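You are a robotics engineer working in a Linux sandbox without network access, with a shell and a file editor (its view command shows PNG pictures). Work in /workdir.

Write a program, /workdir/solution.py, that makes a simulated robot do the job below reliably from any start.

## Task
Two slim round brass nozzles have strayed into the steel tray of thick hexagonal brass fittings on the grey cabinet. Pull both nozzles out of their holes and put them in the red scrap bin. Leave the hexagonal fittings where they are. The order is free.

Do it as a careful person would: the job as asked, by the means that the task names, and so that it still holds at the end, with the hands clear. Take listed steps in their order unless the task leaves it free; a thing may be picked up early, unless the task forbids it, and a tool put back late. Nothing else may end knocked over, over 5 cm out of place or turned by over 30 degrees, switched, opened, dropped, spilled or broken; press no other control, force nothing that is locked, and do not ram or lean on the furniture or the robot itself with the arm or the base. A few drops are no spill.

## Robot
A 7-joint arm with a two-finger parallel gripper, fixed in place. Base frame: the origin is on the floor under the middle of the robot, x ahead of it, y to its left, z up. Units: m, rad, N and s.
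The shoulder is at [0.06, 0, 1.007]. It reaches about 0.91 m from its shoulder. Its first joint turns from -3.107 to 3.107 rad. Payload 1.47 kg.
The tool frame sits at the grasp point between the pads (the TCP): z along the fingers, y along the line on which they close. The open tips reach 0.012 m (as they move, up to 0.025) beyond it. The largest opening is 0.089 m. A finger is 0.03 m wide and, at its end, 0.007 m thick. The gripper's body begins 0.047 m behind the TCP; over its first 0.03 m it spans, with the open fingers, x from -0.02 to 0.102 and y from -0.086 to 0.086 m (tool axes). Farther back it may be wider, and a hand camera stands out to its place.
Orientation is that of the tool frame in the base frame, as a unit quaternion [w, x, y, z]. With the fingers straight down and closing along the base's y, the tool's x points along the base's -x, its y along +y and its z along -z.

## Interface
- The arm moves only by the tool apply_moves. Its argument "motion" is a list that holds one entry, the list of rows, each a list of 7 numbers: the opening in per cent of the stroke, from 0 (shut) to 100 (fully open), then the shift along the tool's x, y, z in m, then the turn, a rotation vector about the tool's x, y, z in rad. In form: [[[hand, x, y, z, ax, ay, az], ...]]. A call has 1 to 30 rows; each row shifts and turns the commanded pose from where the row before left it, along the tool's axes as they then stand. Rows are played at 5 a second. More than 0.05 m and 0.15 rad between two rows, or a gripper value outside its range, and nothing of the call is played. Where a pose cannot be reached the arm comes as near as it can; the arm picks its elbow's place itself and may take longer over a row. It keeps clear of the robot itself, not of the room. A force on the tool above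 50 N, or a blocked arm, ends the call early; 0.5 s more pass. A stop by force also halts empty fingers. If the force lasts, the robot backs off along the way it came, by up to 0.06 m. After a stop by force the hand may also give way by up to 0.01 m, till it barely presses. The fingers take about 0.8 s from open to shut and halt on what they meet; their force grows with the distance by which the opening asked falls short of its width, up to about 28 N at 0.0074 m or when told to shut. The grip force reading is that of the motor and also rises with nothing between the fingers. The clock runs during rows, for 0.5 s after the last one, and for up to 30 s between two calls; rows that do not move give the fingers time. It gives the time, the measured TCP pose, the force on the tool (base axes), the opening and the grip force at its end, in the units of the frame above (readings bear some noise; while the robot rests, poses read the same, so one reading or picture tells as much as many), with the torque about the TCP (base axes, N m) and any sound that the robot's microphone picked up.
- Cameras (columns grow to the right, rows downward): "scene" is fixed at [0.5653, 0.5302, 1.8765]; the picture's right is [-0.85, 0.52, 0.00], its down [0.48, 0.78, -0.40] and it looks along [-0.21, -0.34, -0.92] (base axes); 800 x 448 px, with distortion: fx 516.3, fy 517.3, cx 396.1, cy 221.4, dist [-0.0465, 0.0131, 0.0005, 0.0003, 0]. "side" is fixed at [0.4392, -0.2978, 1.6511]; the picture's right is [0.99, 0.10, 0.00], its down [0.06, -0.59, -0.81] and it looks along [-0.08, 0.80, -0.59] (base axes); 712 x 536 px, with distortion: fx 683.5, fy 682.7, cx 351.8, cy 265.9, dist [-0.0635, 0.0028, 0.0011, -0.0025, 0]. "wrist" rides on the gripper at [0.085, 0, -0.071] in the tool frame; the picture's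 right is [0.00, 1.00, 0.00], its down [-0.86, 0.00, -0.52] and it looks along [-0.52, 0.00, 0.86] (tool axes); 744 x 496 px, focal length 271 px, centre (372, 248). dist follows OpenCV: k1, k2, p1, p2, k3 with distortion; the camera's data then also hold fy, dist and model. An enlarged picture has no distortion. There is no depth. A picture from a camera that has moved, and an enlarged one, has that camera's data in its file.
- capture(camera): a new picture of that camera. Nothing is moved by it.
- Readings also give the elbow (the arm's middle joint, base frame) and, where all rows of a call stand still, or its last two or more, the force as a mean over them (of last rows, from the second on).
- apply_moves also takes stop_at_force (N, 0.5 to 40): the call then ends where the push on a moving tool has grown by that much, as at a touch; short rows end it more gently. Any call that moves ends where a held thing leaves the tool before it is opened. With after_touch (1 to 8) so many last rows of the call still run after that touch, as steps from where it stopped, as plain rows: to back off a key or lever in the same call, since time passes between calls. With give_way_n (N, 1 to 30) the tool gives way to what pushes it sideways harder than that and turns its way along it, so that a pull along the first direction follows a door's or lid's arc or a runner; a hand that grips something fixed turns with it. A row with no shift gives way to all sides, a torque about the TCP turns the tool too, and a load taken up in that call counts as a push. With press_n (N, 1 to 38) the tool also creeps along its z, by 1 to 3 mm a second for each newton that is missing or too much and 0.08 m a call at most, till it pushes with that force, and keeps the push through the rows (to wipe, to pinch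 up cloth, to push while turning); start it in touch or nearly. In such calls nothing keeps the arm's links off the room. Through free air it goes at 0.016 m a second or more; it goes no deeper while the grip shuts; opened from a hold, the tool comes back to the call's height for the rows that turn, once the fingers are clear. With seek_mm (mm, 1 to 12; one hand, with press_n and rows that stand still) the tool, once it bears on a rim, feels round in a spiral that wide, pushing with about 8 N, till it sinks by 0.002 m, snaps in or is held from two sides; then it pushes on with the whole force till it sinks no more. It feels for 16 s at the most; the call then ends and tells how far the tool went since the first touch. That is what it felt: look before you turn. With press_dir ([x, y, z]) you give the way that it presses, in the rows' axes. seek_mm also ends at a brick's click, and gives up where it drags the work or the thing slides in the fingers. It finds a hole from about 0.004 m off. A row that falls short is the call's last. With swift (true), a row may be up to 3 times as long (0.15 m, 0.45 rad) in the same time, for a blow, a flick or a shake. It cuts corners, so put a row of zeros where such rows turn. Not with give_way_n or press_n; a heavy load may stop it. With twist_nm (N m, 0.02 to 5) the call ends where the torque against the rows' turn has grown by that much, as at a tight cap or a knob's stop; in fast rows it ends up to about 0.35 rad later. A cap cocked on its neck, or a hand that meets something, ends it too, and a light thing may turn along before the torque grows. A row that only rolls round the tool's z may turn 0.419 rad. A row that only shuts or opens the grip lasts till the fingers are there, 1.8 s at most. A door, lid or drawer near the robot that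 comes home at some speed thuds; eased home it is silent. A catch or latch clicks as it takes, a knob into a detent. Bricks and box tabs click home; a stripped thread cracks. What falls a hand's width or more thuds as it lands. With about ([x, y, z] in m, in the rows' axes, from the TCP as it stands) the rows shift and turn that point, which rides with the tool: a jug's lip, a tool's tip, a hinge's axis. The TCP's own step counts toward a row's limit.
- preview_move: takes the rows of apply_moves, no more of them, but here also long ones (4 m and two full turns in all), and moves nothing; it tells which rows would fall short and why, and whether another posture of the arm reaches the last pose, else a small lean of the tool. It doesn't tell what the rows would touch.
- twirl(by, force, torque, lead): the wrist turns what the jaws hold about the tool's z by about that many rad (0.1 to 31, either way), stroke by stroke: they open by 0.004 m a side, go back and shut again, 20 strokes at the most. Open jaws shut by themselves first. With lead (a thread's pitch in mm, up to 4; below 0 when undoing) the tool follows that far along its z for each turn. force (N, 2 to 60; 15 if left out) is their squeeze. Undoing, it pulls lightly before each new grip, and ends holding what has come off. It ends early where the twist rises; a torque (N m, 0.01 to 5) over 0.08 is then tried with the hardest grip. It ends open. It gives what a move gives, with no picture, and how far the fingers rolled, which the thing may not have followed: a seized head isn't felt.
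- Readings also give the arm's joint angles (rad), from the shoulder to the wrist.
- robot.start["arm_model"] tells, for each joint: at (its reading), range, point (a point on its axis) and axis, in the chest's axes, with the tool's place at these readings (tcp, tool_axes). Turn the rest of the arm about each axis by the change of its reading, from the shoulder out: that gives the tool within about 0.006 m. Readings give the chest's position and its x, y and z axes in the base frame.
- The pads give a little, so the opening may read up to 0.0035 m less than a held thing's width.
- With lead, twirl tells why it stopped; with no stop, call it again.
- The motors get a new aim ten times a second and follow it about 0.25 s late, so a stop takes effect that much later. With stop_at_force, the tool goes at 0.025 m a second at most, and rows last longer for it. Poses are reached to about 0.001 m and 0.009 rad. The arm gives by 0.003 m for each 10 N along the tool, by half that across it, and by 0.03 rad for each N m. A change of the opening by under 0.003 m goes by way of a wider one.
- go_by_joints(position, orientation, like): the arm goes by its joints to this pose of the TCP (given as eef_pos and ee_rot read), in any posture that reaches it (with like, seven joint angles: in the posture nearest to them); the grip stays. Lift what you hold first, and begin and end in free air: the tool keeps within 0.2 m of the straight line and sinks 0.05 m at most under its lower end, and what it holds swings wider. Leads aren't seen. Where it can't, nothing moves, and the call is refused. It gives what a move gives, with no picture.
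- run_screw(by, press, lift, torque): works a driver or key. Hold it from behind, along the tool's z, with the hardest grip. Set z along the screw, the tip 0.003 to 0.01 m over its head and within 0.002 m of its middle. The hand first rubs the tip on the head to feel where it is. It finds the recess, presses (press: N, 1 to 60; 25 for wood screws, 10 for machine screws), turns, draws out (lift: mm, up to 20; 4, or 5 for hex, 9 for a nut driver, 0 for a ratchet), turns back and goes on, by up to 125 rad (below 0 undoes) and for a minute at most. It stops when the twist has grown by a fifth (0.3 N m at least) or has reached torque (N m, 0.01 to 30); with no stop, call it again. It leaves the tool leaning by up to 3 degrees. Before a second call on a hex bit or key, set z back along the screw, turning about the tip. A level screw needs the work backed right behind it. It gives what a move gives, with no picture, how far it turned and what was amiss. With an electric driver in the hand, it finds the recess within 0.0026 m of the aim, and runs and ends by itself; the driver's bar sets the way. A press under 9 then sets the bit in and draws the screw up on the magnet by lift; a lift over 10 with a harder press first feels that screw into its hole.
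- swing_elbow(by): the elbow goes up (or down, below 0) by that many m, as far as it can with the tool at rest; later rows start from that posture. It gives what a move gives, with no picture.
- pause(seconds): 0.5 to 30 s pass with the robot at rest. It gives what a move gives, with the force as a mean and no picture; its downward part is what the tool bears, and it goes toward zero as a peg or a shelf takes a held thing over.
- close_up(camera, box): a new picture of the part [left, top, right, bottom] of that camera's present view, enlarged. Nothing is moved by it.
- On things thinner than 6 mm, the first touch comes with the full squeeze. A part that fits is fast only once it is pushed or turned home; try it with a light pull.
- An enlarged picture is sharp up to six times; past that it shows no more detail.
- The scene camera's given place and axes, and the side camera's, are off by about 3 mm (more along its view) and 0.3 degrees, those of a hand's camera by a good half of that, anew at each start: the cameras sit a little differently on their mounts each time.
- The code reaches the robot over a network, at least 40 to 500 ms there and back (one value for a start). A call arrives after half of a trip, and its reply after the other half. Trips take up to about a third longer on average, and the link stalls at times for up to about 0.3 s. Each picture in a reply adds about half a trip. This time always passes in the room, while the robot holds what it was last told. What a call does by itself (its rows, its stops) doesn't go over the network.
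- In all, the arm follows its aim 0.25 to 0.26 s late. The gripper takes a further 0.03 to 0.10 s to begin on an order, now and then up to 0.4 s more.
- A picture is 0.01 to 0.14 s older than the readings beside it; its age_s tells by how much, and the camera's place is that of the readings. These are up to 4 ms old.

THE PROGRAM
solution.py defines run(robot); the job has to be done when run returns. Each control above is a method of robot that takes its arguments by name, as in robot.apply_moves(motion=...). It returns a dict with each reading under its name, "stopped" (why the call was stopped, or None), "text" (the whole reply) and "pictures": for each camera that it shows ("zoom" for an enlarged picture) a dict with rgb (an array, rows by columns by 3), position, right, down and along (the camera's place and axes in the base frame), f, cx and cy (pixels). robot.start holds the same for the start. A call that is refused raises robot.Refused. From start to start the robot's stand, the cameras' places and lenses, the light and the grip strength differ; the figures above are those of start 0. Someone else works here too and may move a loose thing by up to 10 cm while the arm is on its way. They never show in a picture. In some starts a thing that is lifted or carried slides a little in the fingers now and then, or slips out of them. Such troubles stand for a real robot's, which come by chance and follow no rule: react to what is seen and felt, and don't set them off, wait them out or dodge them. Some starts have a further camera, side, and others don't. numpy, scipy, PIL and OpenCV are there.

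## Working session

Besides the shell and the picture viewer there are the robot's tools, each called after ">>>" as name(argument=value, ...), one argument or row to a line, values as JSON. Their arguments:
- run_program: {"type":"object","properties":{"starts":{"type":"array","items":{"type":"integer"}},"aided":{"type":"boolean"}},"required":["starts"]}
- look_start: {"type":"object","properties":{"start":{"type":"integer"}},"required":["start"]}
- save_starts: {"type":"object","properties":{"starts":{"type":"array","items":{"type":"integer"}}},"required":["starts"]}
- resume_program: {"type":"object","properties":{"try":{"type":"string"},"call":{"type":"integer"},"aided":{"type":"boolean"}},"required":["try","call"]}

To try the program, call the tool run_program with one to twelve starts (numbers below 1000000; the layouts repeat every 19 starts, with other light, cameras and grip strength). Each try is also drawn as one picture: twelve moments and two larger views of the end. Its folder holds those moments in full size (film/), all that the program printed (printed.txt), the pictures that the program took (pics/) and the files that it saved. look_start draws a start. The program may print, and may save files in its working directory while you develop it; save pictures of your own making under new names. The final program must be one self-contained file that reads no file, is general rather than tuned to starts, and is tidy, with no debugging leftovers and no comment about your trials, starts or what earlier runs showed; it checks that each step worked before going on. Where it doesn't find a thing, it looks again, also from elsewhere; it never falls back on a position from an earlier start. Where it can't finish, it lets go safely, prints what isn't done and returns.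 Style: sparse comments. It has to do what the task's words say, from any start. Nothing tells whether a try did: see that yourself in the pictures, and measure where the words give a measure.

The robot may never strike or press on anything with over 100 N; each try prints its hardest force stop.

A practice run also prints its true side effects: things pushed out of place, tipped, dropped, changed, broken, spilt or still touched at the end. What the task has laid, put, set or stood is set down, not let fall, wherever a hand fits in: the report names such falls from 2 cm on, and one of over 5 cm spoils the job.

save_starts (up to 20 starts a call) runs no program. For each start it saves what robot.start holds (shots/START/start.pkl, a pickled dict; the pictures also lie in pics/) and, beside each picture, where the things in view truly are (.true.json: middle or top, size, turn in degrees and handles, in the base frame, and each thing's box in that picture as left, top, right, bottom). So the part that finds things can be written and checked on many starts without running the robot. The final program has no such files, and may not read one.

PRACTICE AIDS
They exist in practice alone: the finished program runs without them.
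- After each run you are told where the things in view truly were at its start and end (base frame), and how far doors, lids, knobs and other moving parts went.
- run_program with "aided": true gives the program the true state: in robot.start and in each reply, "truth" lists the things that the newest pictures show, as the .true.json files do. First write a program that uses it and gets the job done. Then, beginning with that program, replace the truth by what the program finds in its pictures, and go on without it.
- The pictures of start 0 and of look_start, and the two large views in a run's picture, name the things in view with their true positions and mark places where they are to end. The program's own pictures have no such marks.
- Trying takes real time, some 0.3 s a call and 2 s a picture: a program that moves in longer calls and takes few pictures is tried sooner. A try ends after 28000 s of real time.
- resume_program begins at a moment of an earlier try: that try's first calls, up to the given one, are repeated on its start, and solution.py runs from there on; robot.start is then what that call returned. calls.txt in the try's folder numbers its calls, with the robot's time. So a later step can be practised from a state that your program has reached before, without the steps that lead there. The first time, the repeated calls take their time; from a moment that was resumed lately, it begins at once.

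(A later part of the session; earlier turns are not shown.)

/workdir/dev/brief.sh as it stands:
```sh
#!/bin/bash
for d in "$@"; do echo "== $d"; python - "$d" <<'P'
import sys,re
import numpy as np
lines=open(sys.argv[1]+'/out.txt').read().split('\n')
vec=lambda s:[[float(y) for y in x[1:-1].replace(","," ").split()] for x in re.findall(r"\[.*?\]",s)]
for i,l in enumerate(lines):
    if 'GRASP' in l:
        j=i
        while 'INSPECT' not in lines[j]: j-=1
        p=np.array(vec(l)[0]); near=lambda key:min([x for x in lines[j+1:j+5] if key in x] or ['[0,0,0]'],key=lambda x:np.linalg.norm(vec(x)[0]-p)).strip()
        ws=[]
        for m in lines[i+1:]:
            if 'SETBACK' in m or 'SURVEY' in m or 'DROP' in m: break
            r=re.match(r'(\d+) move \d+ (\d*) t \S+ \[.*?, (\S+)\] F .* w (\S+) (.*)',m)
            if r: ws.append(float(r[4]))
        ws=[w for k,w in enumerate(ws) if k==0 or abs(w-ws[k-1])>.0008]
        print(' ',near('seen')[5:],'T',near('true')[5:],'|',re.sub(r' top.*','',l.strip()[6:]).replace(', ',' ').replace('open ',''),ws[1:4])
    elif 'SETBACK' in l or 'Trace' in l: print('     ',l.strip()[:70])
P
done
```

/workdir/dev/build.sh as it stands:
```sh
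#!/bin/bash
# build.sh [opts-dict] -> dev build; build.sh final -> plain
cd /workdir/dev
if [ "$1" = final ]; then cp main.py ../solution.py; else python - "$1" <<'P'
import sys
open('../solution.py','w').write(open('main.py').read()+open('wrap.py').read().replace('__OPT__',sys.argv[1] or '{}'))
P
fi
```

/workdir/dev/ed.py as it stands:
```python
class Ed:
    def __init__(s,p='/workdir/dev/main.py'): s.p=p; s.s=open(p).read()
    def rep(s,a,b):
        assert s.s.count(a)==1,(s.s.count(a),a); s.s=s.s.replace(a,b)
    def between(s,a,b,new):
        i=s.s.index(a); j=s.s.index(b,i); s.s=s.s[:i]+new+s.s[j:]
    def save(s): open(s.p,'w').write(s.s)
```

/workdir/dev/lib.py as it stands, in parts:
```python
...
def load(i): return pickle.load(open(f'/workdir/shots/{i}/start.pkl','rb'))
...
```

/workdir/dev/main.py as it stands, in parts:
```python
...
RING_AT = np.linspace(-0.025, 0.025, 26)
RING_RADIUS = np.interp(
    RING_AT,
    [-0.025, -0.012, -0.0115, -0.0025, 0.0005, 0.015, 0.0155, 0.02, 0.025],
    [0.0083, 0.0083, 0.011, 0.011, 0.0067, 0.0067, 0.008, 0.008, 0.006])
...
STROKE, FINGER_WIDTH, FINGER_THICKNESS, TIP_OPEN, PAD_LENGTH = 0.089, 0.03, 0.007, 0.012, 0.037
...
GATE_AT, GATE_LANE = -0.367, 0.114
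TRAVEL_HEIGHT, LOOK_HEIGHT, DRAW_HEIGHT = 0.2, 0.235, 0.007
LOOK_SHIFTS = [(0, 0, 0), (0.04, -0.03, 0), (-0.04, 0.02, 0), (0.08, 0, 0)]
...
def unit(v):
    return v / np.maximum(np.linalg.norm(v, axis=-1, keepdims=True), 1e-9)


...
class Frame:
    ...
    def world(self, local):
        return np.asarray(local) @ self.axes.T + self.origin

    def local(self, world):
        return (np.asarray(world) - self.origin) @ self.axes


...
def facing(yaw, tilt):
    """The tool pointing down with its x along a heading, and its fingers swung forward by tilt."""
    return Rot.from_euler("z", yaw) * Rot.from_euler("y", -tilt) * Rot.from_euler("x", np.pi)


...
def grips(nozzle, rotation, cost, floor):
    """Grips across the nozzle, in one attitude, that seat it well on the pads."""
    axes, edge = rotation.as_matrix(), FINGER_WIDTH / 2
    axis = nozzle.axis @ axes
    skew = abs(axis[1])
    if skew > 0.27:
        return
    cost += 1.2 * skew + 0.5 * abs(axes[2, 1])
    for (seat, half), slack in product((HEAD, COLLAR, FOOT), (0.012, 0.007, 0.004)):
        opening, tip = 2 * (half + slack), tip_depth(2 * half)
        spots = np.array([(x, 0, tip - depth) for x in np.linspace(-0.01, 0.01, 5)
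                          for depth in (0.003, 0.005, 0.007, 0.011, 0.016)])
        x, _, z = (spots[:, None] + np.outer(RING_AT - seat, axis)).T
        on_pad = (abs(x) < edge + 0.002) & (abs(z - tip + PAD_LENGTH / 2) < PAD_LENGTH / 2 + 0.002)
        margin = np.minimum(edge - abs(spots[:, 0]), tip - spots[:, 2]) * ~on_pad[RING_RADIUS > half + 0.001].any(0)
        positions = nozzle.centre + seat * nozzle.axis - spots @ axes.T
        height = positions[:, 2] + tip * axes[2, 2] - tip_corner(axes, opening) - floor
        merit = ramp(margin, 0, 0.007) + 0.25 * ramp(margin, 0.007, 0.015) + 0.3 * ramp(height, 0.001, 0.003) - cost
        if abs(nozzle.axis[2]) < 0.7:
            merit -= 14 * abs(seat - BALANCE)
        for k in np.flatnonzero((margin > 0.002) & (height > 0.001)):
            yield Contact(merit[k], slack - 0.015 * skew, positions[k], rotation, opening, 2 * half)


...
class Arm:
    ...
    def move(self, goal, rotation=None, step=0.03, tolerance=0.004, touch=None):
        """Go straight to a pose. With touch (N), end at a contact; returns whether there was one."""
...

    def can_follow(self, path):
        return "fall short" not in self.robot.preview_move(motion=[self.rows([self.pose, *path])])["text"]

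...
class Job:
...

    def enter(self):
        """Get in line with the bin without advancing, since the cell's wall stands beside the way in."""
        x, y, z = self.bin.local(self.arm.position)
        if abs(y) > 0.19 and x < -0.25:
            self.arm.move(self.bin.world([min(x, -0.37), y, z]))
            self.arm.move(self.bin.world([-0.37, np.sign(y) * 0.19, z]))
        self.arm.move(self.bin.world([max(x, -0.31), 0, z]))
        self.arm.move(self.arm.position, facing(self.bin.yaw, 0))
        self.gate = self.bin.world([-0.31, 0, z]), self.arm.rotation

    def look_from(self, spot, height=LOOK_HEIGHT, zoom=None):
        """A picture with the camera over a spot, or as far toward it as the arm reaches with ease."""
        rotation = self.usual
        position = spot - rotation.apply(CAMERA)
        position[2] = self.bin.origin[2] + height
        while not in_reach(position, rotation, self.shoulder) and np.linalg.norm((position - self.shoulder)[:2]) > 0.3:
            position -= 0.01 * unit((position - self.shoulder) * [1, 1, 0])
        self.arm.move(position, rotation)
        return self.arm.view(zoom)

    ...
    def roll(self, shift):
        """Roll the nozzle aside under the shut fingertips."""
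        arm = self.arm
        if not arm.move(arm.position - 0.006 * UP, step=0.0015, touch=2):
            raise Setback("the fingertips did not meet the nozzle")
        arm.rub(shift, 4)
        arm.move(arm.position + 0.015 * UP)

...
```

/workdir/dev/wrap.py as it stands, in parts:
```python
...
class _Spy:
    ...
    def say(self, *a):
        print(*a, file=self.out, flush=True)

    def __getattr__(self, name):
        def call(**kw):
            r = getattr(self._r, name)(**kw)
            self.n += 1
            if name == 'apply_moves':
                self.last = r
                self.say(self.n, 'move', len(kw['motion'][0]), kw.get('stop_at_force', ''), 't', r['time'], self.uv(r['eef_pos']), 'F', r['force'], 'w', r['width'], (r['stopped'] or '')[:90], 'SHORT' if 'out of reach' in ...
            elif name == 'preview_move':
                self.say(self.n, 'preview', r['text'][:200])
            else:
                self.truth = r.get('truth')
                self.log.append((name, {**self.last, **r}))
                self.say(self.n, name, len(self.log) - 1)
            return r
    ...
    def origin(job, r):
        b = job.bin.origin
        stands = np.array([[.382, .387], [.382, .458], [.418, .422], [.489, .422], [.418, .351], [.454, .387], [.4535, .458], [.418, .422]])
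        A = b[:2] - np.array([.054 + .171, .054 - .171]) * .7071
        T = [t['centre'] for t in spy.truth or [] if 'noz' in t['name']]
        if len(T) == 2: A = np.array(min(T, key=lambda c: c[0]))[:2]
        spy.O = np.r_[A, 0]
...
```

View /workdir/runs/016_start103/film/11_6s.png

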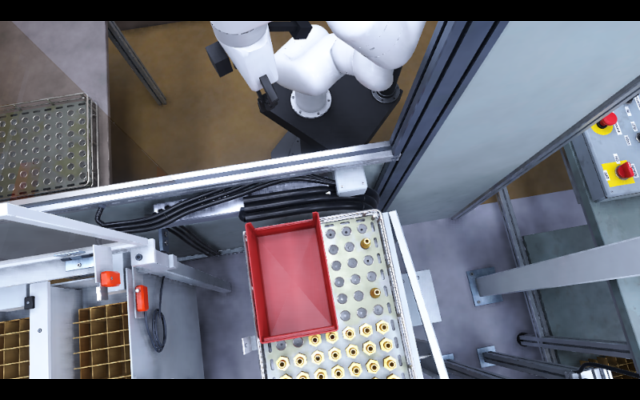

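```bash
cd /workdir; python - <<'P'
import pickle,numpy as np,glob,os
np.set_printoptions(suppress=True,precision=3,linewidth=200)
for d in sorted(glob.glob('shots/*'),key=lambda x:int(os.path.basename(x))):
    s=pickle.load(open(d+'/start.pkl','rb'))
    print(os.path.basename(d),int(os.path.basename(d))%19,np.array(s['eef_pos']),np.array(s['ee_rot']),np.array(s['joint angles']),np.array(s['elbow']))
print(s['arm_model'])
P
```

```text
0 0 [0.294 0.127 1.327] [0. 0. 1. 0.] [ 1.166 -0.33  -0.391  1.197 -0.159  2.244 -2.449] [ 0.057 -0.053  1.3  ]
1 1 [0.318 0.038 1.282] [0. 0. 1. 0.] [ 1.393 -0.637 -0.543  1.47  -0.389  2.201 -2.438] [ 0.063 -0.139  1.269]
2 2 [0.201 0.25  1.282] [0. 0. 1. 0.] [ 1.052 -0.365  0.003  1.447  0.002  2.059 -2.086] [ 0.032 -0.048  1.302]
3 3 [0.298 0.117 1.308] [0. 0. 1. 0.] [ 1.208 -0.412 -0.408  1.325 -0.197  2.189 -2.426] [ 0.053 -0.074  1.294]
4 4 [0.284 0.149 1.282] [0. 0. 1. 0.] [ 1.009 -0.436 -0.234  1.484 -0.112  2.082 -2.4  ] [ 0.03  -0.071  1.296]
5 5 [0.298 0.116 1.282] [0. 0. 1. 0.] [ 1.218 -0.496 -0.398  1.484 -0.216  2.11  -2.389] [ 0.046 -0.097  1.289]
6 6 [0.312 0.072 1.282] [0. 0. 1. 0.] [ 1.103 -0.517 -0.417  1.487 -0.237  2.121 -2.531] [ 0.035 -0.101  1.288]
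7 7 [0.126 0.295 1.282] [0. 0. 1. 0.] [ 1.335 -0.319  0.009  1.408  0.003  2.051 -1.796] [ 0.051 -0.039  1.303]
8 8 [0.285 0.145 1.282] [0. 0. 1. 0.] [ 1.052 -0.443 -0.265  1.484 -0.129  2.086 -2.393] [ 0.033 -0.078  1.293]
9 9 [0.311 0.202 1.282] [0. 0. 1. 0.] [ 0.857 -0.258 -0.127  1.354 -0.037  2.044 -2.424] [ 0.051 -0.021  1.305]
10 10 [0.241 0.211 1.282] [0. 0. 1. 0.] [ 0.855 -0.389  0.005  1.466  0.002  2.065 -2.281] [ 0.018 -0.046  1.3  ]
11 11 [0.273 0.168 1.308] [0. 0. 1. 0.] [ 0.866 -0.342 -0.117  1.323 -0.049  2.157 -2.412] [ 0.033 -0.039  1.303]
12 12 [ 0.32  -0.01   1.315] [0. 0. 1. 0.] [ 1.468 -0.607 -0.609  1.251 -0.476  2.349 -2.541] [ 0.075 -0.134  1.274]
13 13 [0.194 0.255 1.282] [0. 0. 1. 0.] [ 1.084 -0.36   0.003  1.443  0.002  2.059 -2.054] [ 0.035 -0.048  1.301]
14 14 [0.227 0.226 1.282] [0. 0. 1. 0.] [ 0.927 -0.38   0.005  1.459  0.002  2.063 -2.21 ] [ 0.026 -0.049  1.298]
15 15 [0.336 0.12  1.282] [0. 0. 1. 0.] [ 1.367 -0.428 -0.559  1.4   -0.257  2.096 -2.424] [ 0.071 -0.087  1.291]
16 16 [0.169 0.272 1.318] [0. 0. 1. 0.] [ 1.166 -0.237  0.016  1.194  0.003  2.185 -1.958] [ 0.052 -0.015  1.303]
17 17 [0.16  0.278 1.282] [0. 0. 1. 0.] [ 1.204 -0.339  0.014  1.426  0.005  2.054 -1.922] [ 0.042 -0.045  1.301]
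18 18 [0.304 0.247 1.282] [0. 0. 1. 0.] [ 0.787 -0.175  0.003  1.276  0.     2.04  -2.349] [ 0.06  -0.003  1.304]
42 4 [0.06  0.315 1.282] [0. 0. 1. 0.] [ 1.559 -0.279  0.007  1.375  0.002  2.046 -1.574] [ 0.057 -0.033  1.304]
43 5 [0.225 0.228 1.282] [0. 0. 1. 0.] [ 0.935 -0.379  0.005  1.457  0.002  2.063 -2.201] [ 0.026 -0.046  1.3  ]
44 6 [0.122 0.296 1.282] [0. 0. 1. 0.] [ 1.351 -0.316  0.009  1.407  0.003  2.051 -1.78 ] [ 0.051 -0.039  1.304]
45 7 [0.319 0.032 1.282] [0. 0. 1. 0.] [ 1.403 -0.649 -0.548  1.466 -0.403  2.21  -2.44 ] [ 0.066 -0.145  1.27 ]
46 8 [0.298 0.117 1.305] [0. 0. 1. 0.] [ 1.203 -0.422 -0.401  1.346 -0.197  2.178 -2.423] [ 0.051 -0.081  1.294]
47 9 [0.207 0.245 1.282] [0. 0. 1. 0.] [ 1.012 -0.368  0.009  1.449  0.003  2.061 -2.117] [ 0.029 -0.051  1.298]
48 10 [0.271 0.172 1.282] [ 0.     0.     1.    -0.001] [ 0.885 -0.412 -0.115  1.478 -0.054  2.072 -2.388] [ 0.023 -0.058  1.297]
49 11 [0.158 0.279 1.319] [0. 0. 1. 0.] [ 1.192 -0.227  0.03   1.182  0.007  2.189 -1.916] [ 0.053 -0.012  1.302]
50 12 [0.322 0.053 1.23 ] [0. 0. 1. 0.] [ 1.042 -0.637 -0.422  1.74  -0.269  1.983 -2.557] [ 0.012 -0.129  1.276]
51 13 [0.269 0.174 1.324] [ 0.001 -0.001  1.     0.   ] [ 0.979 -0.291 -0.173  1.21  -0.065  2.217 -2.37 ] [ 0.048 -0.035  1.302]
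52 14 [0.016 0.32  1.282] [0. 0. 1. 0.] [ 2.613 -0.337 -0.597  1.344 -0.213  2.072 -1.201] [ 0.122 -0.006  1.297]
53 15 [0.061 0.314 1.313] [0.001 0.    1.    0.   ] [ 1.511 -0.187  0.042  1.166  0.007  2.162 -1.585] [ 0.057 -0.002  1.305]
54 16 [0.272 0.169 1.329] [ 0.002 -0.001  1.    -0.001] [ 0.955 -0.276 -0.175  1.176 -0.065  2.236 -2.396] [ 0.053 -0.029  1.303]
55 17 [0.134 0.291 1.282] [0. 0. 1. 0.] [ 1.306 -0.323  0.01   1.414  0.003  2.053 -1.826] [ 0.05  -0.042  1.302]
56 18 [0.3   0.252 1.282] [0. 0. 1. 0.] [ 0.773 -0.173  0.028  1.274  0.005  2.04  -2.339] [0.059 0.002 1.304]
57 0 [0.358 0.071 1.282] [0. 0. 1. 0.] [ 1.274 -0.433 -0.611  1.384 -0.283  2.103 -2.58 ] [ 0.063 -0.088  1.293]
58 1 [0.322 0.053 1.229] [0. 0. 1. 0.] [ 1.253 -0.7   -0.497  1.73  -0.349  2.025 -2.438] [ 0.034 -0.155  1.261]
59 2 [0.306 0.094 1.282] [0.001 0.    1.    0.   ] [ 1.333 -0.548 -0.471  1.48  -0.286  2.14  -2.377] [ 0.058 -0.116  1.282]
60 3 [0.319 0.031 1.317] [0. 0. 1. 0.] [ 1.669 -0.613 -0.614  1.232 -0.494  2.368 -2.365] [ 0.103 -0.128  1.269]
61 4 [0.274 0.373 1.282] [0. 0. 1. 0.] [ 0.585  0.187  0.616  0.876 -0.126  2.11  -2.014] [0.122 0.077 1.288]
62 5 [0.322 0.054 1.23 ] [0. 0. 1. 0.] [ 1.042 -0.637 -0.422  1.74  -0.269  1.983 -2.557] [ 0.012 -0.129  1.272]
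63 6 [0.112 0.3   1.282] [0. 0. 1. 0.] [ 1.386 -0.311  0.009  1.401  0.003  2.051 -1.745] [ 0.053 -0.038  1.304]
64 7 [0.065 0.314 1.282] [0. 0. 1. 0.] [ 1.208 -0.293  0.236  1.377  0.077  2.051 -1.674] [ 0.035 -0.026  1.299]
65 8 [0.218 0.234 1.282] [0. 0. 1. 0.] [ 0.958 -0.375  0.01   1.454  0.005  2.063 -2.171] [ 0.024 -0.048  1.296]
66 9 [0.281 0.154 1.316] [0. 0. 1. 0.] [ 0.935 -0.328 -0.194  1.272 -0.077  2.19  -2.435] [ 0.041 -0.043  1.302]
67 10 [0.298 0.118 1.282] [0.001 0.    1.    0.   ] [ 1.246 -0.501 -0.405  1.484 -0.223  2.112 -2.374] [ 0.046 -0.1    1.288]
68 11 [0.113 0.3   1.313] [0. 0. 1. 0.] [ 1.26  -0.222  0.096  1.201  0.026  2.161 -1.773] [ 0.049 -0.012  1.306]
69 12 [0.092 0.307 1.314] [0. 0. 1. 0.] [ 1.216 -0.208  0.18   1.18   0.044  2.166 -1.723] [ 0.051 -0.006  1.306]
70 13 [0.191 0.257 1.282] [0. 0. 1. 0.] [ 1.077 -0.36   0.016  1.443  0.005  2.058 -2.049] [ 0.035 -0.043  1.302]
71 14 [0.304 0.225 1.282] [0. 0. 1. 0.] [ 0.874 -0.227 -0.096  1.326 -0.024  2.04  -2.374] [ 0.056 -0.015  1.304]
72 15 [0.072 0.312 1.282] [ 0.001 -0.001  1.     0.   ] [ 1.436 -0.288  0.065  1.382  0.019  2.047 -1.635] [ 0.052 -0.033  1.304]
73 16 [0.307 0.243 1.282] [0. 0. 1. 0.] [ 0.778 -0.176  0.     1.278 -0.002  2.04  -2.365] [ 0.059 -0.001  1.307]
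74 17 [0.187 0.26  1.31 ] [0.    0.001 1.    0.   ] [ 1.089 -0.278  0.016  1.265  0.007  2.154 -2.032] [ 0.044 -0.026  1.303]
75 18 [0.296 0.215 1.282] [0. 0. 1. 0.] [ 0.791 -0.265 -0.037  1.363 -0.01   2.046 -2.391] [ 0.044 -0.021  1.302]
76 0 [0.24  0.213 1.282] [0. 0. 1. 0.] [ 0.857 -0.387  0.007  1.464  0.003  2.065 -2.276] [ 0.021 -0.051  1.301]
77 1 [0.321 0.225 1.282] [0. 0. 1. 0.] [ 0.75  -0.185 -0.031  1.286 -0.007  2.04  -2.424] [ 0.058 -0.004  1.303]
78 2 [0.273 0.168 1.303] [0. 0. 1. 0.] [ 0.862 -0.354 -0.115  1.351 -0.049  2.143 -2.412] [ 0.03  -0.043  1.3  ]
79 3 [0.295 0.126 1.282] [0. 0. 1. 0.] [ 1.164 -0.476 -0.356  1.484 -0.187  2.1   -2.393] [ 0.041 -0.088  1.291]
80 4 [0.247 0.391 1.282] [0. 0. 1. 0.] [ 0.335  0.555  1.735  0.785 -0.766  2.293 -1.611] [0.185 0.099 1.26 ]
81 5 [0.3   0.114 1.282] [0. 0. 1. 0.] [ 1.183 -0.492 -0.386  1.484 -0.209  2.108 -2.41 ] [ 0.041 -0.098  1.289]
{'at': [1.18333, -0.49166, -0.38624, 1.48388, -0.20857, 2.10836, -2.41047], 'range': [[-3.05433, 3.05433], [-2.02458, 2.05949], [-3.05433, 3.05433], [-0.05236, 3.15905], [-3.05433, 3.05433], [-1.65806, 3.10669], [-3.05433, 3.05433]], 'point': [[0.06, 0.0, 0.0], [0.06, 0.0, 0.0], [0.0077, -0.1281, 0.2583], [0.0423, -0.0959, 0.2813], [0.243, 0.0627, 0.5218], [0.243, 0.0627, 0.5218], [0.2996, 0.1134, 0.4248]], 'axis': [[0.0, 0.0, 1.0], [-0.9259, 0.3778, 0.0], [-0.1784, -0.4371, 0.8815], [-0.7322, 0.6575, 0.1779], [0.6394, 0.5735, 0.5122], [-0.6677, 0.7444, 0.0], [0.0001, 0.0001, -1.0]], 'slides': [False, False, False, False, False, False, False], 'tcp': [0.2996, 0.1135, 0.275], 'tool_axes': [[-1.0, 0.0001, -0.0001], [0.0001, 1.0, 0.0001], [0.0001, 0.0001, -1.0]]}
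```

```bash
cd /workdir; python - <<'P'
import pickle,numpy as np,glob,os
np.set_printoptions(suppress=True,precision=3,linewidth=200)
def uv(p):
    p=np.array(p)-[.489,.422,0]; return np.array([(p[0]+p[1])*.7071,(p[1]-p[0])*.7071,p[2]])
for d in ['runs/016_start101','runs/016_start105','runs/016_start108','runs/011_start13']:
    L=pickle.load(open(d+'/log.pkl','rb'))
    print(d)
    for n,s in L[:14]:
        print('  ',n,uv(s['eef_pos']),'elbow',uv(s['elbow']),np.array(s['joint angles']))
P
dev/brief.sh runs/011_start13 runs/011_start22
```

```text
runs/016_start101
   start [-0.363 -0.106  1.282] elbow [-0.689 -0.074  1.286] [ 1.321 -0.548 -0.475  1.48  -0.286  2.14  -2.391]
   capture [ 0.035 -0.177  1.203] elbow [-0.441  0.001  1.261] [ 1.023  0.433 -0.86   1.121  0.606  1.262 -0.552]
   capture [ 0.086 -0.037  1.203] elbow [-0.425  0.043  1.242] [ 1.216  0.532 -0.86   0.998  0.548  1.237 -0.278]
   capture [-0.037 -0.038  1.199] elbow [-0.575 -0.032  1.302] [ 1.754 -0.152 -0.969  1.679 -0.131  1.002  0.005]
   close_up [-0.007  0.     1.164] elbow [-0.548  0.006  1.296] [ 1.754  0.014 -0.984  1.677  0.023  0.922 -0.024]
   close_up [-0.005 -0.001  1.055] elbow [-0.541  0.015  1.299] [ 1.702  0.044 -0.939  1.974  0.073  0.595 -0.065]
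   capture [ 0.056 -0.171  1.164] elbow [-0.431  0.012  1.251] [ 1.084  0.478 -0.897  1.199  0.649  1.161 -0.567]
   capture [ 0.035 -0.171  1.2  ] elbow [-0.447  0.007  1.261] [ 1.084  0.419 -0.902  1.166  0.604  1.232 -0.553]
   capture [ 0.086 -0.039  1.2  ] elbow [-0.423  0.047  1.24 ] [ 1.23   0.541 -0.89   1.007  0.574  1.237 -0.297]
   capture [-0.034 -0.037  1.199] elbow [-0.568 -0.023  1.302] [ 1.735 -0.12  -0.965  1.66  -0.093  1.009 -0.019]
   close_up [ 0.104 -0.     1.166] elbow [-0.417  0.061  1.234] [ 1.309  0.585 -0.901  1.061  0.579  1.155 -0.26 ]
runs/016_start105
   start [-0.374 -0.125  1.282] elbow [-0.692 -0.076  1.279] [ 1.318 -0.572 -0.497  1.478 -0.314  2.155 -2.429]
   capture [ 0.04  -0.171  1.196] elbow [-0.443  0.007  1.259] [ 1.042  0.421 -0.838  1.155  0.567  1.215 -0.522]
   capture [ 0.085 -0.041  1.205] elbow [-0.424  0.04   1.243] [ 1.194  0.525 -0.831  0.991  0.531  1.239 -0.271]
   capture [-0.036 -0.034  1.201] elbow [-0.57  -0.02   1.304] [ 1.639 -0.115 -0.871  1.662 -0.082  1.012 -0.016]
   close_up [-0.006 -0.002  1.164] elbow [-0.55   0.005  1.298] [ 1.634  0.01  -0.866  1.679  0.017  0.918 -0.023]
   close_up [-0.004  0.002  1.053] elbow [-0.538  0.013  1.299] [ 1.587  0.047 -0.819  1.969  0.079  0.599 -0.07 ]
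   capture [ 0.056 -0.17   1.166] elbow [-0.44   0.003  1.254] [ 1.018  0.443 -0.784  1.203  0.583  1.14  -0.545]
   capture [ 0.036 -0.173  1.2  ] elbow [-0.451  0.001  1.263] [ 1.016  0.396 -0.792  1.162  0.539  1.211 -0.524]
   capture [ 0.085 -0.037  1.201] elbow [-0.426  0.038  1.245] [ 1.187  0.504 -0.784  1.019  0.496  1.211 -0.271]
   capture [-0.035 -0.039  1.2  ] elbow [-0.572 -0.019  1.303] [ 1.56  -0.106 -0.815  1.667 -0.047  1.007 -0.049]
   close_up [ 0.103 -0.002  1.165] elbow [-0.423  0.054  1.239] [ 1.262  0.546 -0.796  1.077  0.501  1.127 -0.232]
   capture [ 0.036 -0.175  1.201] elbow [-0.449  0.001  1.263] [ 1.014  0.403 -0.805  1.152  0.555  1.222 -0.531]
   capture [ 0.092 -0.044  1.2  ] elbow [-0.417  0.036  1.239] [ 1.147  0.548 -0.789  0.956  0.532  1.241 -0.284]
   capture [-0.029 -0.038  1.201] elbow [-0.568 -0.014  1.304] [ 1.581 -0.079 -0.845  1.641 -0.03   1.011 -0.058]
runs/016_start108
   start [-0.374  0.22   1.282] elbow [-0.626 -0.019  1.303] [ 1.539 -0.284  0.003  1.379  0.002  2.047 -1.6  ]
   capture [ 0.034 -0.173  1.203] elbow [-0.454 -0.009  1.264] [ 0.941  0.37  -0.684  1.157  0.49   1.211 -0.506]
   capture [ 0.086 -0.038  1.202] elbow [-0.427  0.03   1.247] [ 1.127  0.489 -0.684  1.009  0.429  1.203 -0.239]
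   capture [-0.038 -0.038  1.2  ] elbow [-0.578 -0.014  1.304] [ 1.426 -0.105 -0.684  1.674 -0.042  1.005 -0.056]
   close_up [-0.004  0.001  1.166] elbow [-0.544  0.006  1.3  ] [ 1.428  0.021 -0.658  1.665  0.024  0.925 -0.017]
   close_up [-0.005  0.001  1.053] elbow [-0.539  0.008  1.298] [ 1.391  0.037 -0.62   1.97   0.049  0.6   -0.045]
   capture [ 0.056 -0.171  1.163] elbow [-0.444 -0.002  1.257] [ 0.941  0.415 -0.656  1.213  0.504  1.11  -0.517]
   capture [ 0.035 -0.172  1.199] elbow [-0.456 -0.008  1.268] [ 0.915  0.356 -0.627  1.178  0.45   1.183 -0.492]
   capture [ 0.086 -0.036  1.198] elbow [-0.431  0.029  1.248] [ 1.105  0.473 -0.627  1.026  0.389  1.189 -0.234]
   capture [-0.034 -0.035  1.2  ] elbow [-0.568 -0.012  1.298] [ 1.354 -0.082 -0.621  1.658 -0.01   1.009 -0.065]
   close_up [ 0.104 -0.002  1.164] elbow [-0.421  0.045  1.24 ] [ 1.175  0.515 -0.644  1.075  0.403  1.108 -0.192]
   close_up [0.106 0.001 1.053] elbow [-0.436  0.055  1.25 ] [ 1.244  0.476 -0.602  1.454  0.396  0.763 -0.234]
   capture [ 0.057 -0.174  1.165] elbow [-0.444 -0.005  1.257] [ 0.909  0.419 -0.627  1.194  0.499  1.121 -0.52 ]
   capture [ 0.037 -0.173  1.2  ] elbow [-0.452 -0.01   1.266] [ 0.895  0.368 -0.613  1.154  0.454  1.197 -0.483]
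runs/011_start13
   start [-0.327  0.091  1.282] elbow [-0.653 -0.011  1.301] [ 1.084 -0.36   0.003  1.443  0.002  2.059 -2.054]
   capture [ 0.038 -0.175  1.198] elbow [-0.459 -0.018  1.268] [ 0.796  0.34  -0.461  1.176  0.377  1.159 -0.435]
   capture [ 0.085 -0.038  1.201] elbow [-0.432  0.015  1.254] [ 0.962  0.438 -0.396  1.023  0.258  1.176 -0.18 ]
   capture [-0.034 -0.037  1.202] elbow [-0.567 -0.001  1.305] [ 1.094 -0.068 -0.38   1.649  0.019  1.016 -0.084]
   close_up [-0.007  0.     1.165] elbow [-0.55   0.004  1.299] [ 1.112  0.003 -0.337  1.681  0.007  0.915 -0.012]
   close_up [-0.004  0.002  1.064] elbow [-0.541  0.008  1.298] [ 1.089  0.028 -0.314  1.944  0.024  0.63  -0.024]
   capture [ 0.036 -0.172  1.2  ] elbow [-0.464 -0.022  1.267] [ 0.73   0.325 -0.365  1.176  0.335  1.162 -0.431]
   capture [ 0.085 -0.037  1.2  ] elbow [-0.433  0.012  1.253] [ 0.909  0.424 -0.305  1.038  0.206  1.159 -0.154]
   capture [-0.035 -0.037  1.201] elbow [-0.568 -0.004  1.306] [ 1.    -0.07  -0.29   1.656  0.024  1.014 -0.089]
   close_up [0.104 0.    1.166] elbow [-0.43   0.025  1.247] [ 1.     0.466 -0.34   1.084  0.195  1.075 -0.098]
   close_up [0.106 0.    1.062] elbow [-0.432  0.028  1.253] [ 1.021  0.429 -0.311  1.433  0.195  0.763 -0.12 ]
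   capture [ 0.037 -0.173  1.199] elbow [-0.461 -0.026  1.267] [ 0.668  0.325 -0.281  1.173  0.3    1.155 -0.414]
   capture [ 0.087 -0.038  1.199] elbow [-0.434  0.009  1.252] [ 0.904  0.435 -0.298  1.023  0.202  1.166 -0.148]
   capture [-0.034 -0.037  1.2  ] elbow [-0.57  -0.005  1.303] [ 0.995 -0.075 -0.283  1.67   0.021  0.998 -0.089]
== runs/011_start13
  [0.0002, 0.0009, 0.9784] [0.0, 0.0, 1.0] 0.89 T [0.0, 0.0, 0.979] 0 | 2.99 [-0.0044 0.0009 1.0041] x [0.86 0.0 0.52] z [0.52 0.0 -0.86] 0.03 0.016 [0.0155, 0.0]
      SETBACK the nozzle slipped out of the fingers
  [0.111, 0.0005, 0.9777] [0.0, 0.0, 1.0] 0.81 T [0.111, 0.0007, 0.979] 0 | 3.02 [0.1063 0.0004 1.0034] x [0.86 0.0 0.52] z [0.52 0.0 -0.86] 0.04 0.016 [0.0156, 0.0145, 0.0]
      SETBACK the nozzle slipped out of the fingers
  [0.0806, 0.0075, 0.9754] [-0.99, 0.03, -0.11] 0.91 T [0.0813, 0.0078, 0.977] 97 | 2.18 [0.0891 0.0072 0.9947] x [0.98 -0.03 0.19] z [0.19 0.0 -0.98] 0.03 0.022 [0.0219, 0.0002]
      SETBACK the nozzle slipped out of the fingers
  [-0.0341, -0.0212, 0.9748] [-0.83, 0.55, -0.12] 0.9 T [-0.0339, -0.0212, 0.977] 97 | 2.09 [-0.0219 -0.0271 0.9969] x [0.83 -0.54 0.17] z [0.1 -0.16 -0.98] 0.036 0.022 [0.0218, 0.0]
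      SETBACK the nozzle slipped out of the fingers
  [0.0822, 0.0144, 0.9739] [-0.99, 0.04, -0.09] 0.92 T [0.082, 0.0141, 0.977] 97 | 1.48 [0.1038 0.0087 0.9991] x [0.95 -0.09 0.3] z [0.31 0.18 -0.93] 0.025 0.0166 [0.0168, 0.0281, 0.0888]
  [-0.0347, -0.023, 0.9748] [-0.83, 0.54, -0.15] 0.9 T [-0.0346, -0.0233, 0.977] 97 | 2.04 [-0.0208 -0.0331 0.9999] x [0.71 -0.48 0.51] z [0.45 -0.26 -0.86] 0.031 0.0166 [0.0214, 0.0002]
      SETBACK the nozzle slipped out of the fingers
  [-0.0336, 0.002, 0.9724] [0.33, -0.95, -0.0] 0.89 T [-0.0332, 0.0021, 0.976] 96 | 1.24 [-0.0267 -0.0207 0.9959] x [-0.31 0.93 -0.19] z [0.1 -0.16 -0.98] 0.03 0.016 [0.0152, 0.0282, 0.0885]
== runs/011_start22
  [0.0013, -0.0002, 0.9784] [0.0, 0.0, 1.0] 0.88 T [0.0, 0.0, 0.979] 0 | 2.99 [-0.0033 -0.0002 1.0042] x [0.86 0.0 0.52] z [0.52 0.0 -0.86] 0.03 0.016 [0.0158, 0.0282, 0.0888]
  [0.1117, -0.0013, 0.9785] [0.0, 0.0, 1.0] 0.73 T [0.111, -0.0007, 0.979] 0 | 3.04 [0.1071 -0.0013 1.0042] x [0.86 0.0 0.52] z [0.52 0.0 -0.86] 0.04 0.016 [0.0157, 0.0285, 0.0888]
```

>>> save_starts(
  starts=[110,111,112,113,114,115,116,117,118,119,120,121,122,123,124,125,126,127,128,129],
)

```text
shots/110: start.pkl, pics/000_scene.true.json, pics/000_wrist.true.json, pics/000_side.true.json
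shots/111: start.pkl, pics/000_scene.true.json, pics/000_wrist.true.json, pics/000_side.true.json
shots/112: start.pkl, pics/000_scene.true.json, pics/000_wrist.true.json, pics/000_side.true.json
shots/113: start.pkl, pics/000_scene.true.json, pics/000_wrist.true.json, pics/000_side.true.json
shots/114: start.pkl, pics/000_scene.true.json, pics/000_wrist.true.json, pics/000_side.true.json
shots/115: start.pkl, pics/000_scene.true.json, pics/000_wrist.true.json, pics/000_side.true.json
shots/116: start.pkl, pics/000_scene.true.json, pics/000_wrist.true.json, pics/000_side.true.json
shots/117: start.pkl, pics/000_scene.true.json, pics/000_wrist.true.json, pics/000_side.true.json
shots/118: start.pkl, pics/000_scene.true.json, pics/000_wrist.true.json, pics/000_side.true.json
shots/119: start.pkl, pics/000_scene.true.json, pics/000_wrist.true.json, pics/000_side.true.json
shots/120: start.pkl, pics/000_scene.true.json, pics/000_wrist.true.json, pics/000_side.true.json
shots/121: start.pkl, pics/000_scene.true.json, pics/000_wrist.true.json, pics/000_side.true.json
shots/122: start.pkl, pics/000_scene.true.json, pics/000_wrist.true.json, pics/000_side.true.json
shots/123: start.pkl, pics/000_scene.true.json, pics/000_wrist.true.json, pics/000_side.true.json
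shots/124: start.pkl, pics/000_scene.true.json, pics/000_wrist.true.json, pics/000_side.true.json
shots/125: start.pkl, pics/000_scene.true.json, pics/000_wrist.true.json, pics/000_side.true.json
shots/126: start.pkl, pics/000_scene.true.json, pics/000_wrist.true.json, pics/000_side.true.json
shots/127: start.pkl, pics/000_scene.true.json, pics/000_wrist.true.json, pics/000_side.true.json
shots/128: start.pkl, pics/000_scene.true.json, pics/000_wrist.true.json, pics/000_side.true.json
shots/129: start.pkl, pics/000_scene.true.json, pics/000_wrist.true.json, pics/000_side.true.json
```

>>> save_starts(
  starts=[130,131,132,133,134,135,136,137,138,139,140,141,142,143,144,145,146,147,148,149],
)

```text
shots/130: start.pkl, pics/000_scene.true.json, pics/000_wrist.true.json, pics/000_side.true.json
shots/131: start.pkl, pics/000_scene.true.json, pics/000_wrist.true.json, pics/000_side.true.json
shots/132: start.pkl, pics/000_scene.true.json, pics/000_wrist.true.json, pics/000_side.true.json
shots/133: start.pkl, pics/000_scene.true.json, pics/000_wrist.true.json, pics/000_side.true.json
shots/134: start.pkl, pics/000_scene.true.json, pics/000_wrist.true.json, pics/000_side.true.json
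shots/135: start.pkl, pics/000_scene.true.json, pics/000_wrist.true.json, pics/000_side.true.json
shots/136: start.pkl, pics/000_scene.true.json, pics/000_wrist.true.json, pics/000_side.true.json
shots/137: start.pkl, pics/000_scene.true.json, pics/000_wrist.true.json, pics/000_side.true.json
shots/138: start.pkl, pics/000_scene.true.json, pics/000_wrist.true.json, pics/000_side.true.json
shots/139: start.pkl, pics/000_scene.true.json, pics/000_wrist.true.json, pics/000_side.true.json
shots/140: start.pkl, pics/000_scene.true.json, pics/000_wrist.true.json, pics/000_side.true.json
shots/141: start.pkl, pics/000_scene.true.json, pics/000_wrist.true.json, pics/000_side.true.json
shots/142: start.pkl, pics/000_scene.true.json, pics/000_wrist.true.json, pics/000_side.true.json
shots/143: start.pkl, pics/000_scene.true.json, pics/000_wrist.true.json, pics/000_side.true.json
shots/144: start.pkl, pics/000_scene.true.json, pics/000_wrist.true.json, pics/000_side.true.json
shots/145: start.pkl, pics/000_scene.true.json, pics/000_wrist.true.json, pics/000_side.true.json
shots/146: start.pkl, pics/000_scene.true.json, pics/000_wrist.true.json, pics/000_side.true.json
shots/147: start.pkl, pics/000_scene.true.json, pics/000_wrist.true.json, pics/000_side.true.json
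shots/148: start.pkl, pics/000_scene.true.json, pics/000_wrist.true.json, pics/000_side.true.json
shots/149: start.pkl, pics/000_scene.true.json, pics/000_wrist.true.json, pics/000_side.true.json
```

>>> save_starts(
  starts=[150,151,152,153,154,155,156,157,158,159,160,161,162,163,164,165,166,167,168,169],
)

```text
shots/150: start.pkl, pics/000_scene.true.json, pics/000_wrist.true.json, pics/000_side.true.json
shots/151: start.pkl, pics/000_scene.true.json, pics/000_wrist.true.json, pics/000_side.true.json
shots/152: start.pkl, pics/000_scene.true.json, pics/000_wrist.true.json, pics/000_side.true.json
shots/153: start.pkl, pics/000_scene.true.json, pics/000_wrist.true.json, pics/000_side.true.json
shots/154: start.pkl, pics/000_scene.true.json, pics/000_wrist.true.json, pics/000_side.true.json
shots/155: start.pkl, pics/000_scene.true.json, pics/000_wrist.true.json, pics/000_side.true.json
shots/156: start.pkl, pics/000_scene.true.json, pics/000_wrist.true.json, pics/000_side.true.json
shots/157: start.pkl, pics/000_scene.true.json, pics/000_wrist.true.json, pics/000_side.true.json
shots/158: start.pkl, pics/000_scene.true.json, pics/000_wrist.true.json, pics/000_side.true.json
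shots/159: start.pkl, pics/000_scene.true.json, pics/000_wrist.true.json, pics/000_side.true.json
shots/160: start.pkl, pics/000_scene.true.json, pics/000_wrist.true.json, pics/000_side.true.json
shots/161: start.pkl, pics/000_scene.true.json, pics/000_wrist.true.json, pics/000_side.true.json
shots/162: start.pkl, pics/000_scene.true.json, pics/000_wrist.true.json, pics/000_side.true.json
shots/163: start.pkl, pics/000_scene.true.json, pics/000_wrist.true.json, pics/000_side.true.json
shots/164: start.pkl, pics/000_scene.true.json, pics/000_wrist.true.json, pics/000_side.true.json
shots/165: start.pkl, pics/000_scene.true.json, pics/000_wrist.true.json, pics/000_side.true.json
shots/166: start.pkl, pics/000_scene.true.json, pics/000_wrist.true.json, pics/000_side.true.json
shots/167: start.pkl, pics/000_scene.true.json, pics/000_wrist.true.json, pics/000_side.true.json
shots/168: start.pkl, pics/000_scene.true.json, pics/000_wrist.true.json, pics/000_side.true.json
shots/169: start.pkl, pics/000_scene.true.json, pics/000_wrist.true.json, pics/000_side.true.json
```

```bash
cd /workdir; cat runs/015_start1/solution.py | tail -40; cat runs/015_start1/printed.txt | tail -20
```

```text
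def run(robot):
    job = Job(robot)
    try:
        job.spot_bin()
        job.enter()
        job.clear_tray()
    except (Setback, robot.Refused) as trouble:
        print("Giving up:", trouble)
    try:
        job.leave()
    except (Setback, robot.Refused) as trouble:
        print("The arm could not be brought clear:", trouble)
    if job.binned() == WANTED:
        print("Both nozzles are in the scrap bin.")
    else:
        print(f"Not done: {job.binned()} of {WANTED} nozzles were last seen in the scrap bin.")

import pickle
def run(robot):
    F = Frame(.418, .422, 0, np.pi / 4)
    arm = Arm(robot); arm.opening = .04
    log = [robot.start]
    M = robot.start['arm_model']
    def links(s):
        T, out = np.eye(4), []
        for p, a, at, q in zip(M['point'], M['axis'], M['at'], s['joint angles']):
            out.append(F.local((T @ [*p, 1])[:3] + s['chest position']).round(3).tolist())
            R = Rot.from_rotvec(np.array(a) * (q - at)).as_matrix(); D = np.eye(4); D[:3, :3] = R; D[:3, 3] = p - R @ p; T = T @ D
        return out
    print(links(robot.start))
    z = unit(F.axes @ [.26, -.45, -.86]); x = F.axes @ [.43, -.74, .52]; y = unit(np.cross(z, x))
    try:
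        arm.move(F.world([.1112, -.0500, 1.07]), Rot.from_matrix(np.column_stack([np.cross(y, z), y, z])))
    except Setback:
        pass
    print(arm.state['stopped'], arm.state['joint angles'], links(arm.state))
    for c in ('scene', 'side'):
        try: log.append(robot.capture(camera=c))
        except Exception as e: print(e)
[[-0.552, -0.045, 1.007], [-0.552, -0.045, 1.007], [-0.484, -0.014, 1.291], [-0.433, -0.018, 1.279], [-0.087, -0.031, 1.337], [-0.087, -0.031, 1.337], [0.028, -0.037, 1.293]]
stopped in row 5: the arm was blocked (forearm on something outside); the commanded pose is now the measured one [1.381, 0.532, -0.665, 1.262, -0.148, 1.168, 1.133] [[-0.551, -0.046, 1.007], [-0.551, -0.046, 1.007], [-0.428, 0.038, 1.26], [-0.381, 0.031, 1.239], [-0.031, 0.042, 1.271], [-0.031, 0.042, 1.271], [0.069, 0.011, 1.206]]
```

```bash
cd /workdir; python - <<'P'
import pickle,numpy as np,glob,os,json
np.set_printoptions(suppress=True,precision=3,linewidth=200)
for d in sorted(glob.glob('shots/*'),key=lambda x:int(os.path.basename(x))):
    n=int(os.path.basename(d))
    s=pickle.load(open(d+'/start.pkl','rb'))
    T=json.load(open(d+'/pics/000_scene.true.json'))
    T=T if isinstance(T,list) else T.get('things',T)
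    b=[t for t in T if 'bin' in t['name']][0]['centre']
    O=np.r_[np.array(b[:2])-np.array([.054+.171,.054-.171])*.7071,0]
    def uv(p):
        p=np.array(p)-O; return np.array([(p[0]+p[1])*.7071,(p[1]-p[0])*.7071,p[2]])
    q=np.array(s['joint angles'])
    odd = q[0]<0.6 or q[0]>1.7 or q[6]>-1.4 or uv(s['eef_pos'])[0]>-.2 or s['eef_pos'][2]<1.25
    if odd: print(n,'sh',uv([.06,0,0])[:2],'tcp',uv(s['eef_pos']),np.array(s['ee_rot']).round(2),q,uv(s['elbow']))
P
```

```text
50 sh [-0.551 -0.044] tcp [-0.328 -0.191  1.23 ] [0. 0. 1. 0.] [ 1.042 -0.637 -0.422  1.74  -0.269  1.983 -2.557] [-0.676 -0.101  1.276]
52 sh [-0.551 -0.093] tcp [-0.356  0.165  1.282] [0. 0. 1. 0.] [ 2.613 -0.337 -0.597  1.344 -0.213  2.072 -1.201] [-0.511 -0.141  1.297]
58 sh [-0.551 -0.044] tcp [-0.329 -0.191  1.229] [0. 0. 1. 0.] [ 1.253 -0.7   -0.497  1.73  -0.349  2.025 -2.438] [-0.679 -0.136  1.261]
61 sh [-0.502 -0.044] tcp [-0.087  0.069  1.282] [0. 0. 1. 0.] [ 0.585  0.187  0.616  0.876 -0.126  2.11  -2.014] [-0.404 -0.033  1.288]
62 sh [-0.551 -0.044] tcp [-0.328 -0.191  1.23 ] [0. 0. 1. 0.] [ 1.042 -0.637 -0.422  1.74  -0.269  1.983 -2.557] [-0.677 -0.101  1.272]
80 sh [-0.502 -0.044] tcp [-0.093  0.1    1.282] [0. 0. 1. 0.] [ 0.335  0.555  1.735  0.785 -0.766  2.293 -1.611] [-0.344 -0.062  1.26 ]
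114 sh [-0.502 -0.044] tcp [-0.307 -0.217  1.312] [0. 0. 1. 0.] [ 1.78  -0.705 -0.59   1.246 -0.581  2.423 -2.292] [-0.563 -0.192  1.26 ]
121 sh [-0.551 -0.093] tcp [-0.346  0.152  1.282] [0. 0. 1. 0.] [ 1.848 -0.265 -0.134  1.36  -0.04   2.046 -1.44 ] [-0.557 -0.12   1.304]
137 sh [-0.502 -0.044] tcp [-0.336 -0.245  1.282] [0. 0. 1. 0.] [-1.747 -0.794  0.565  1.433  0.559  2.337  2.222] [-0.339  0.037  1.243]
142 sh [-0.551 -0.044] tcp [-0.381 -0.241  1.282] [0. 0. 1. 0.] [-1.888 -0.866  0.541  1.412  0.63   2.414  2.122] [-0.366  0.02   1.231]
144 sh [-0.551 -0.093] tcp [-0.355  0.163  1.282] [0. 0. 1. 0.] [ 2.557 -0.328 -0.565  1.346 -0.199  2.068 -1.222] [-0.514 -0.139  1.299]
147 sh [-0.551 -0.093] tcp [-0.356  0.164  1.282] [0. 0. 1. 0.] [ 2.662 -0.351 -0.62   1.344 -0.232  2.075 -1.183] [-0.508 -0.142  1.296]
148 sh [-0.551 -0.044] tcp [-0.329 -0.191  1.23 ] [0. 0. 1. 0.] [ 1.031 -0.635 -0.419  1.74  -0.267  1.981 -2.56 ] [-0.678 -0.097  1.271]
153 sh [-0.551 -0.044] tcp [-0.328 -0.191  1.23 ] [0. 0. 1. 0.] [ 1.042 -0.637 -0.422  1.74  -0.269  1.983 -2.557] [-0.677 -0.099  1.269]
156 sh [-0.502 -0.044] tcp [-0.094  0.107  1.282] [0. 0. 1. 0.] [ 0.414  0.644  1.908  0.756 -0.951  2.372 -1.534] [-0.331 -0.055  1.249]
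165 sh [-0.601  0.006] tcp [-0.453 -0.208  1.282] [0. 0. 1. 0.] [-1.58  -0.691  0.565  1.457  0.452  2.243  2.311] [-0.472  0.096  1.261]
167 sh [-0.551 -0.044] tcp [-0.372 -0.233  1.282] [0. 0. 1. 0.] [-1.677 -0.796  0.564  1.433  0.559  2.337  2.292] [-0.396  0.044  1.244]
```

```bash
cd /workdir/dev; python - <<'P'
from ed import Ed
e=Ed()
e.between('''    def enter(self):''','''    def look_from(''','''    def enter(self):
        """Get in line with the bin without advancing, since the cell's wall stands beside the way in."""
        x, y, z = self.bin.local(self.arm.position)
        if abs(y) > 0.19 and x < -0.25:
            self.arm.move(self.bin.world([min(x, -0.37), y, z]))
            self.arm.move(self.bin.world([-0.37, np.sign(y) * 0.19, z]))
        if x > -0.25:
            self.arm.move(self.bin.world([x, 0, z]))
        heading = unit((self.bin.world([-0.31, 0, 0]) - self.shoulder) * [1, 1, 0])
        gate = np.r_[(self.shoulder + 0.28 * heading)[:2], self.bin.origin[2] + GATE_HEIGHT]
        self.arm.move(gate)
        self.arm.unwind(np.arctan2(heading[1], heading[0]), self.bin.yaw)
        self.gate = self.arm.pose

''')
e.rep('''    def can_follow(''','''    def unwind(self, heading, yaw):
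        """Turn the tool to a yaw, in the posture that has the elbow in line between shoulder and hand."""
        rotation, position = facing(yaw, 0), self.position
        like = [heading, -0.35, 0.0, 1.45, 0.0, 2.05, heading - yaw]
        self.state = self.robot.go_by_joints(position=position.tolist(), like=[float(q) for q in like],
                                             orientation=np.roll(rotation.as_quat(), 1).tolist())
        self.move(position, rotation)

    def can_follow(''')
e.rep("TRAVEL_HEIGHT, LOOK_HEIGHT, DRAW_HEIGHT = 0.2, 0.235, 0.007","GATE_HEIGHT, LOOK_HEIGHT, TRAVEL_HEIGHT, DRAW_HEIGHT = 0.32, 0.235, 0.2, 0.007")
e.rep('''        x, _, z = (spots[:, None] + np.outer(RING_AT - seat, axis)).T
        on_pad = (abs(x) < edge + 0.002) & (abs(z - tip + PAD_LENGTH / 2) < PAD_LENGTH / 2 + 0.002)
        margin = np.minimum(edge - abs(spots[:, 0]), tip - spots[:, 2]) * ~on_pad[RING_RADIUS > half + 0.001].any(0)
''','''        wider = RING_RADIUS > half + 0.001
        chords = np.outer(np.sqrt(RING_RADIUS[wider] ** 2 - half ** 2), unit(np.cross(axis, [0, 1, 0])))
        bulges = np.vstack([np.outer(RING_AT[wider] - seat, axis) + side * chords for side in (-1, 0, 1)])
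        x, _, z = (spots[:, None] + bulges).T
        fouled = ((abs(x) < edge + 0.002) & (abs(z - tip + PAD_LENGTH / 2) < PAD_LENGTH / 2 + 0.002)).any(0)
        margin = np.minimum(edge - abs(spots[:, 0]), tip - spots[:, 2]) * ~fouled
''')
e.save()
e=Ed('/workdir/dev/wrap.py')
e.rep('''            elif name == 'preview_move':''','''                if r['stopped']: self.say('      q', r['joint angles'], 'elbow', self.uv(r['elbow']))
            elif name == 'go_by_joints':
                self.last = r
                self.say(self.n, 'joints t', r['time'], self.uv(r['eef_pos']), r['joint angles'], 'elbow', self.uv(r['elbow']), r['stopped'])
            elif name == 'preview_move':''')
e.rep("self.say(self.n, name, len(self.log) - 1)","self.say(self.n, name, len(self.log) - 1, 'q', self.last['joint angles'][:3], 'elbow', self.uv(self.last['elbow']))")
e.save()
P
./build.sh; cat t_feas2.py
```

```text
from t_feas import *
rng=np.random.default_rng(int(sys.argv[1])); K=[]
for i in range(int(sys.argv[2])):
    k=[0,1,2,2,3][i%5]; F,tray,b,fit,sh=cell(k); space=Workspace(tray,b,fit,[],sh)
    while True:
        zone=rng.choice(['wall','wall','rim','fit','front']) if len(sys.argv)<4 else sys.argv[3]
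        n=sample(rng,F,space,False); u,v,_=F.local(n.centre)
        if {'wall':v<-.06,'rim':v>.015,'fit':u>.14,'front':u<-.04}[zone] and (zone not in('wall','rim') or rng.random()<abs((n.axis@F.axes)[0])**4): break
    t=time.time(); G=plan_contacts(n,space,[]); g=G[0] if G else None
    kind='NONE' if not g else 'grip' if g.shifts is None else 'pinch' if g.opening else 'roll'; K.append(kind)
    print(k,F.local(n.centre)[:2],(n.axis@F.axes)[:2].round(2),'%.0fs'%(time.time()-t),kind,*([round(g.merit,2),'w%.3f o%.3f'%(g.width,g.opening),'z',(g.rotation.apply(UP)@F.axes)[:2].round(2),'' if g.shifts is None else (g.shifts[0]@F.axes)[:2]] if g else []),flush=True)
print({k:K.count(k) for k in set(K)})
```

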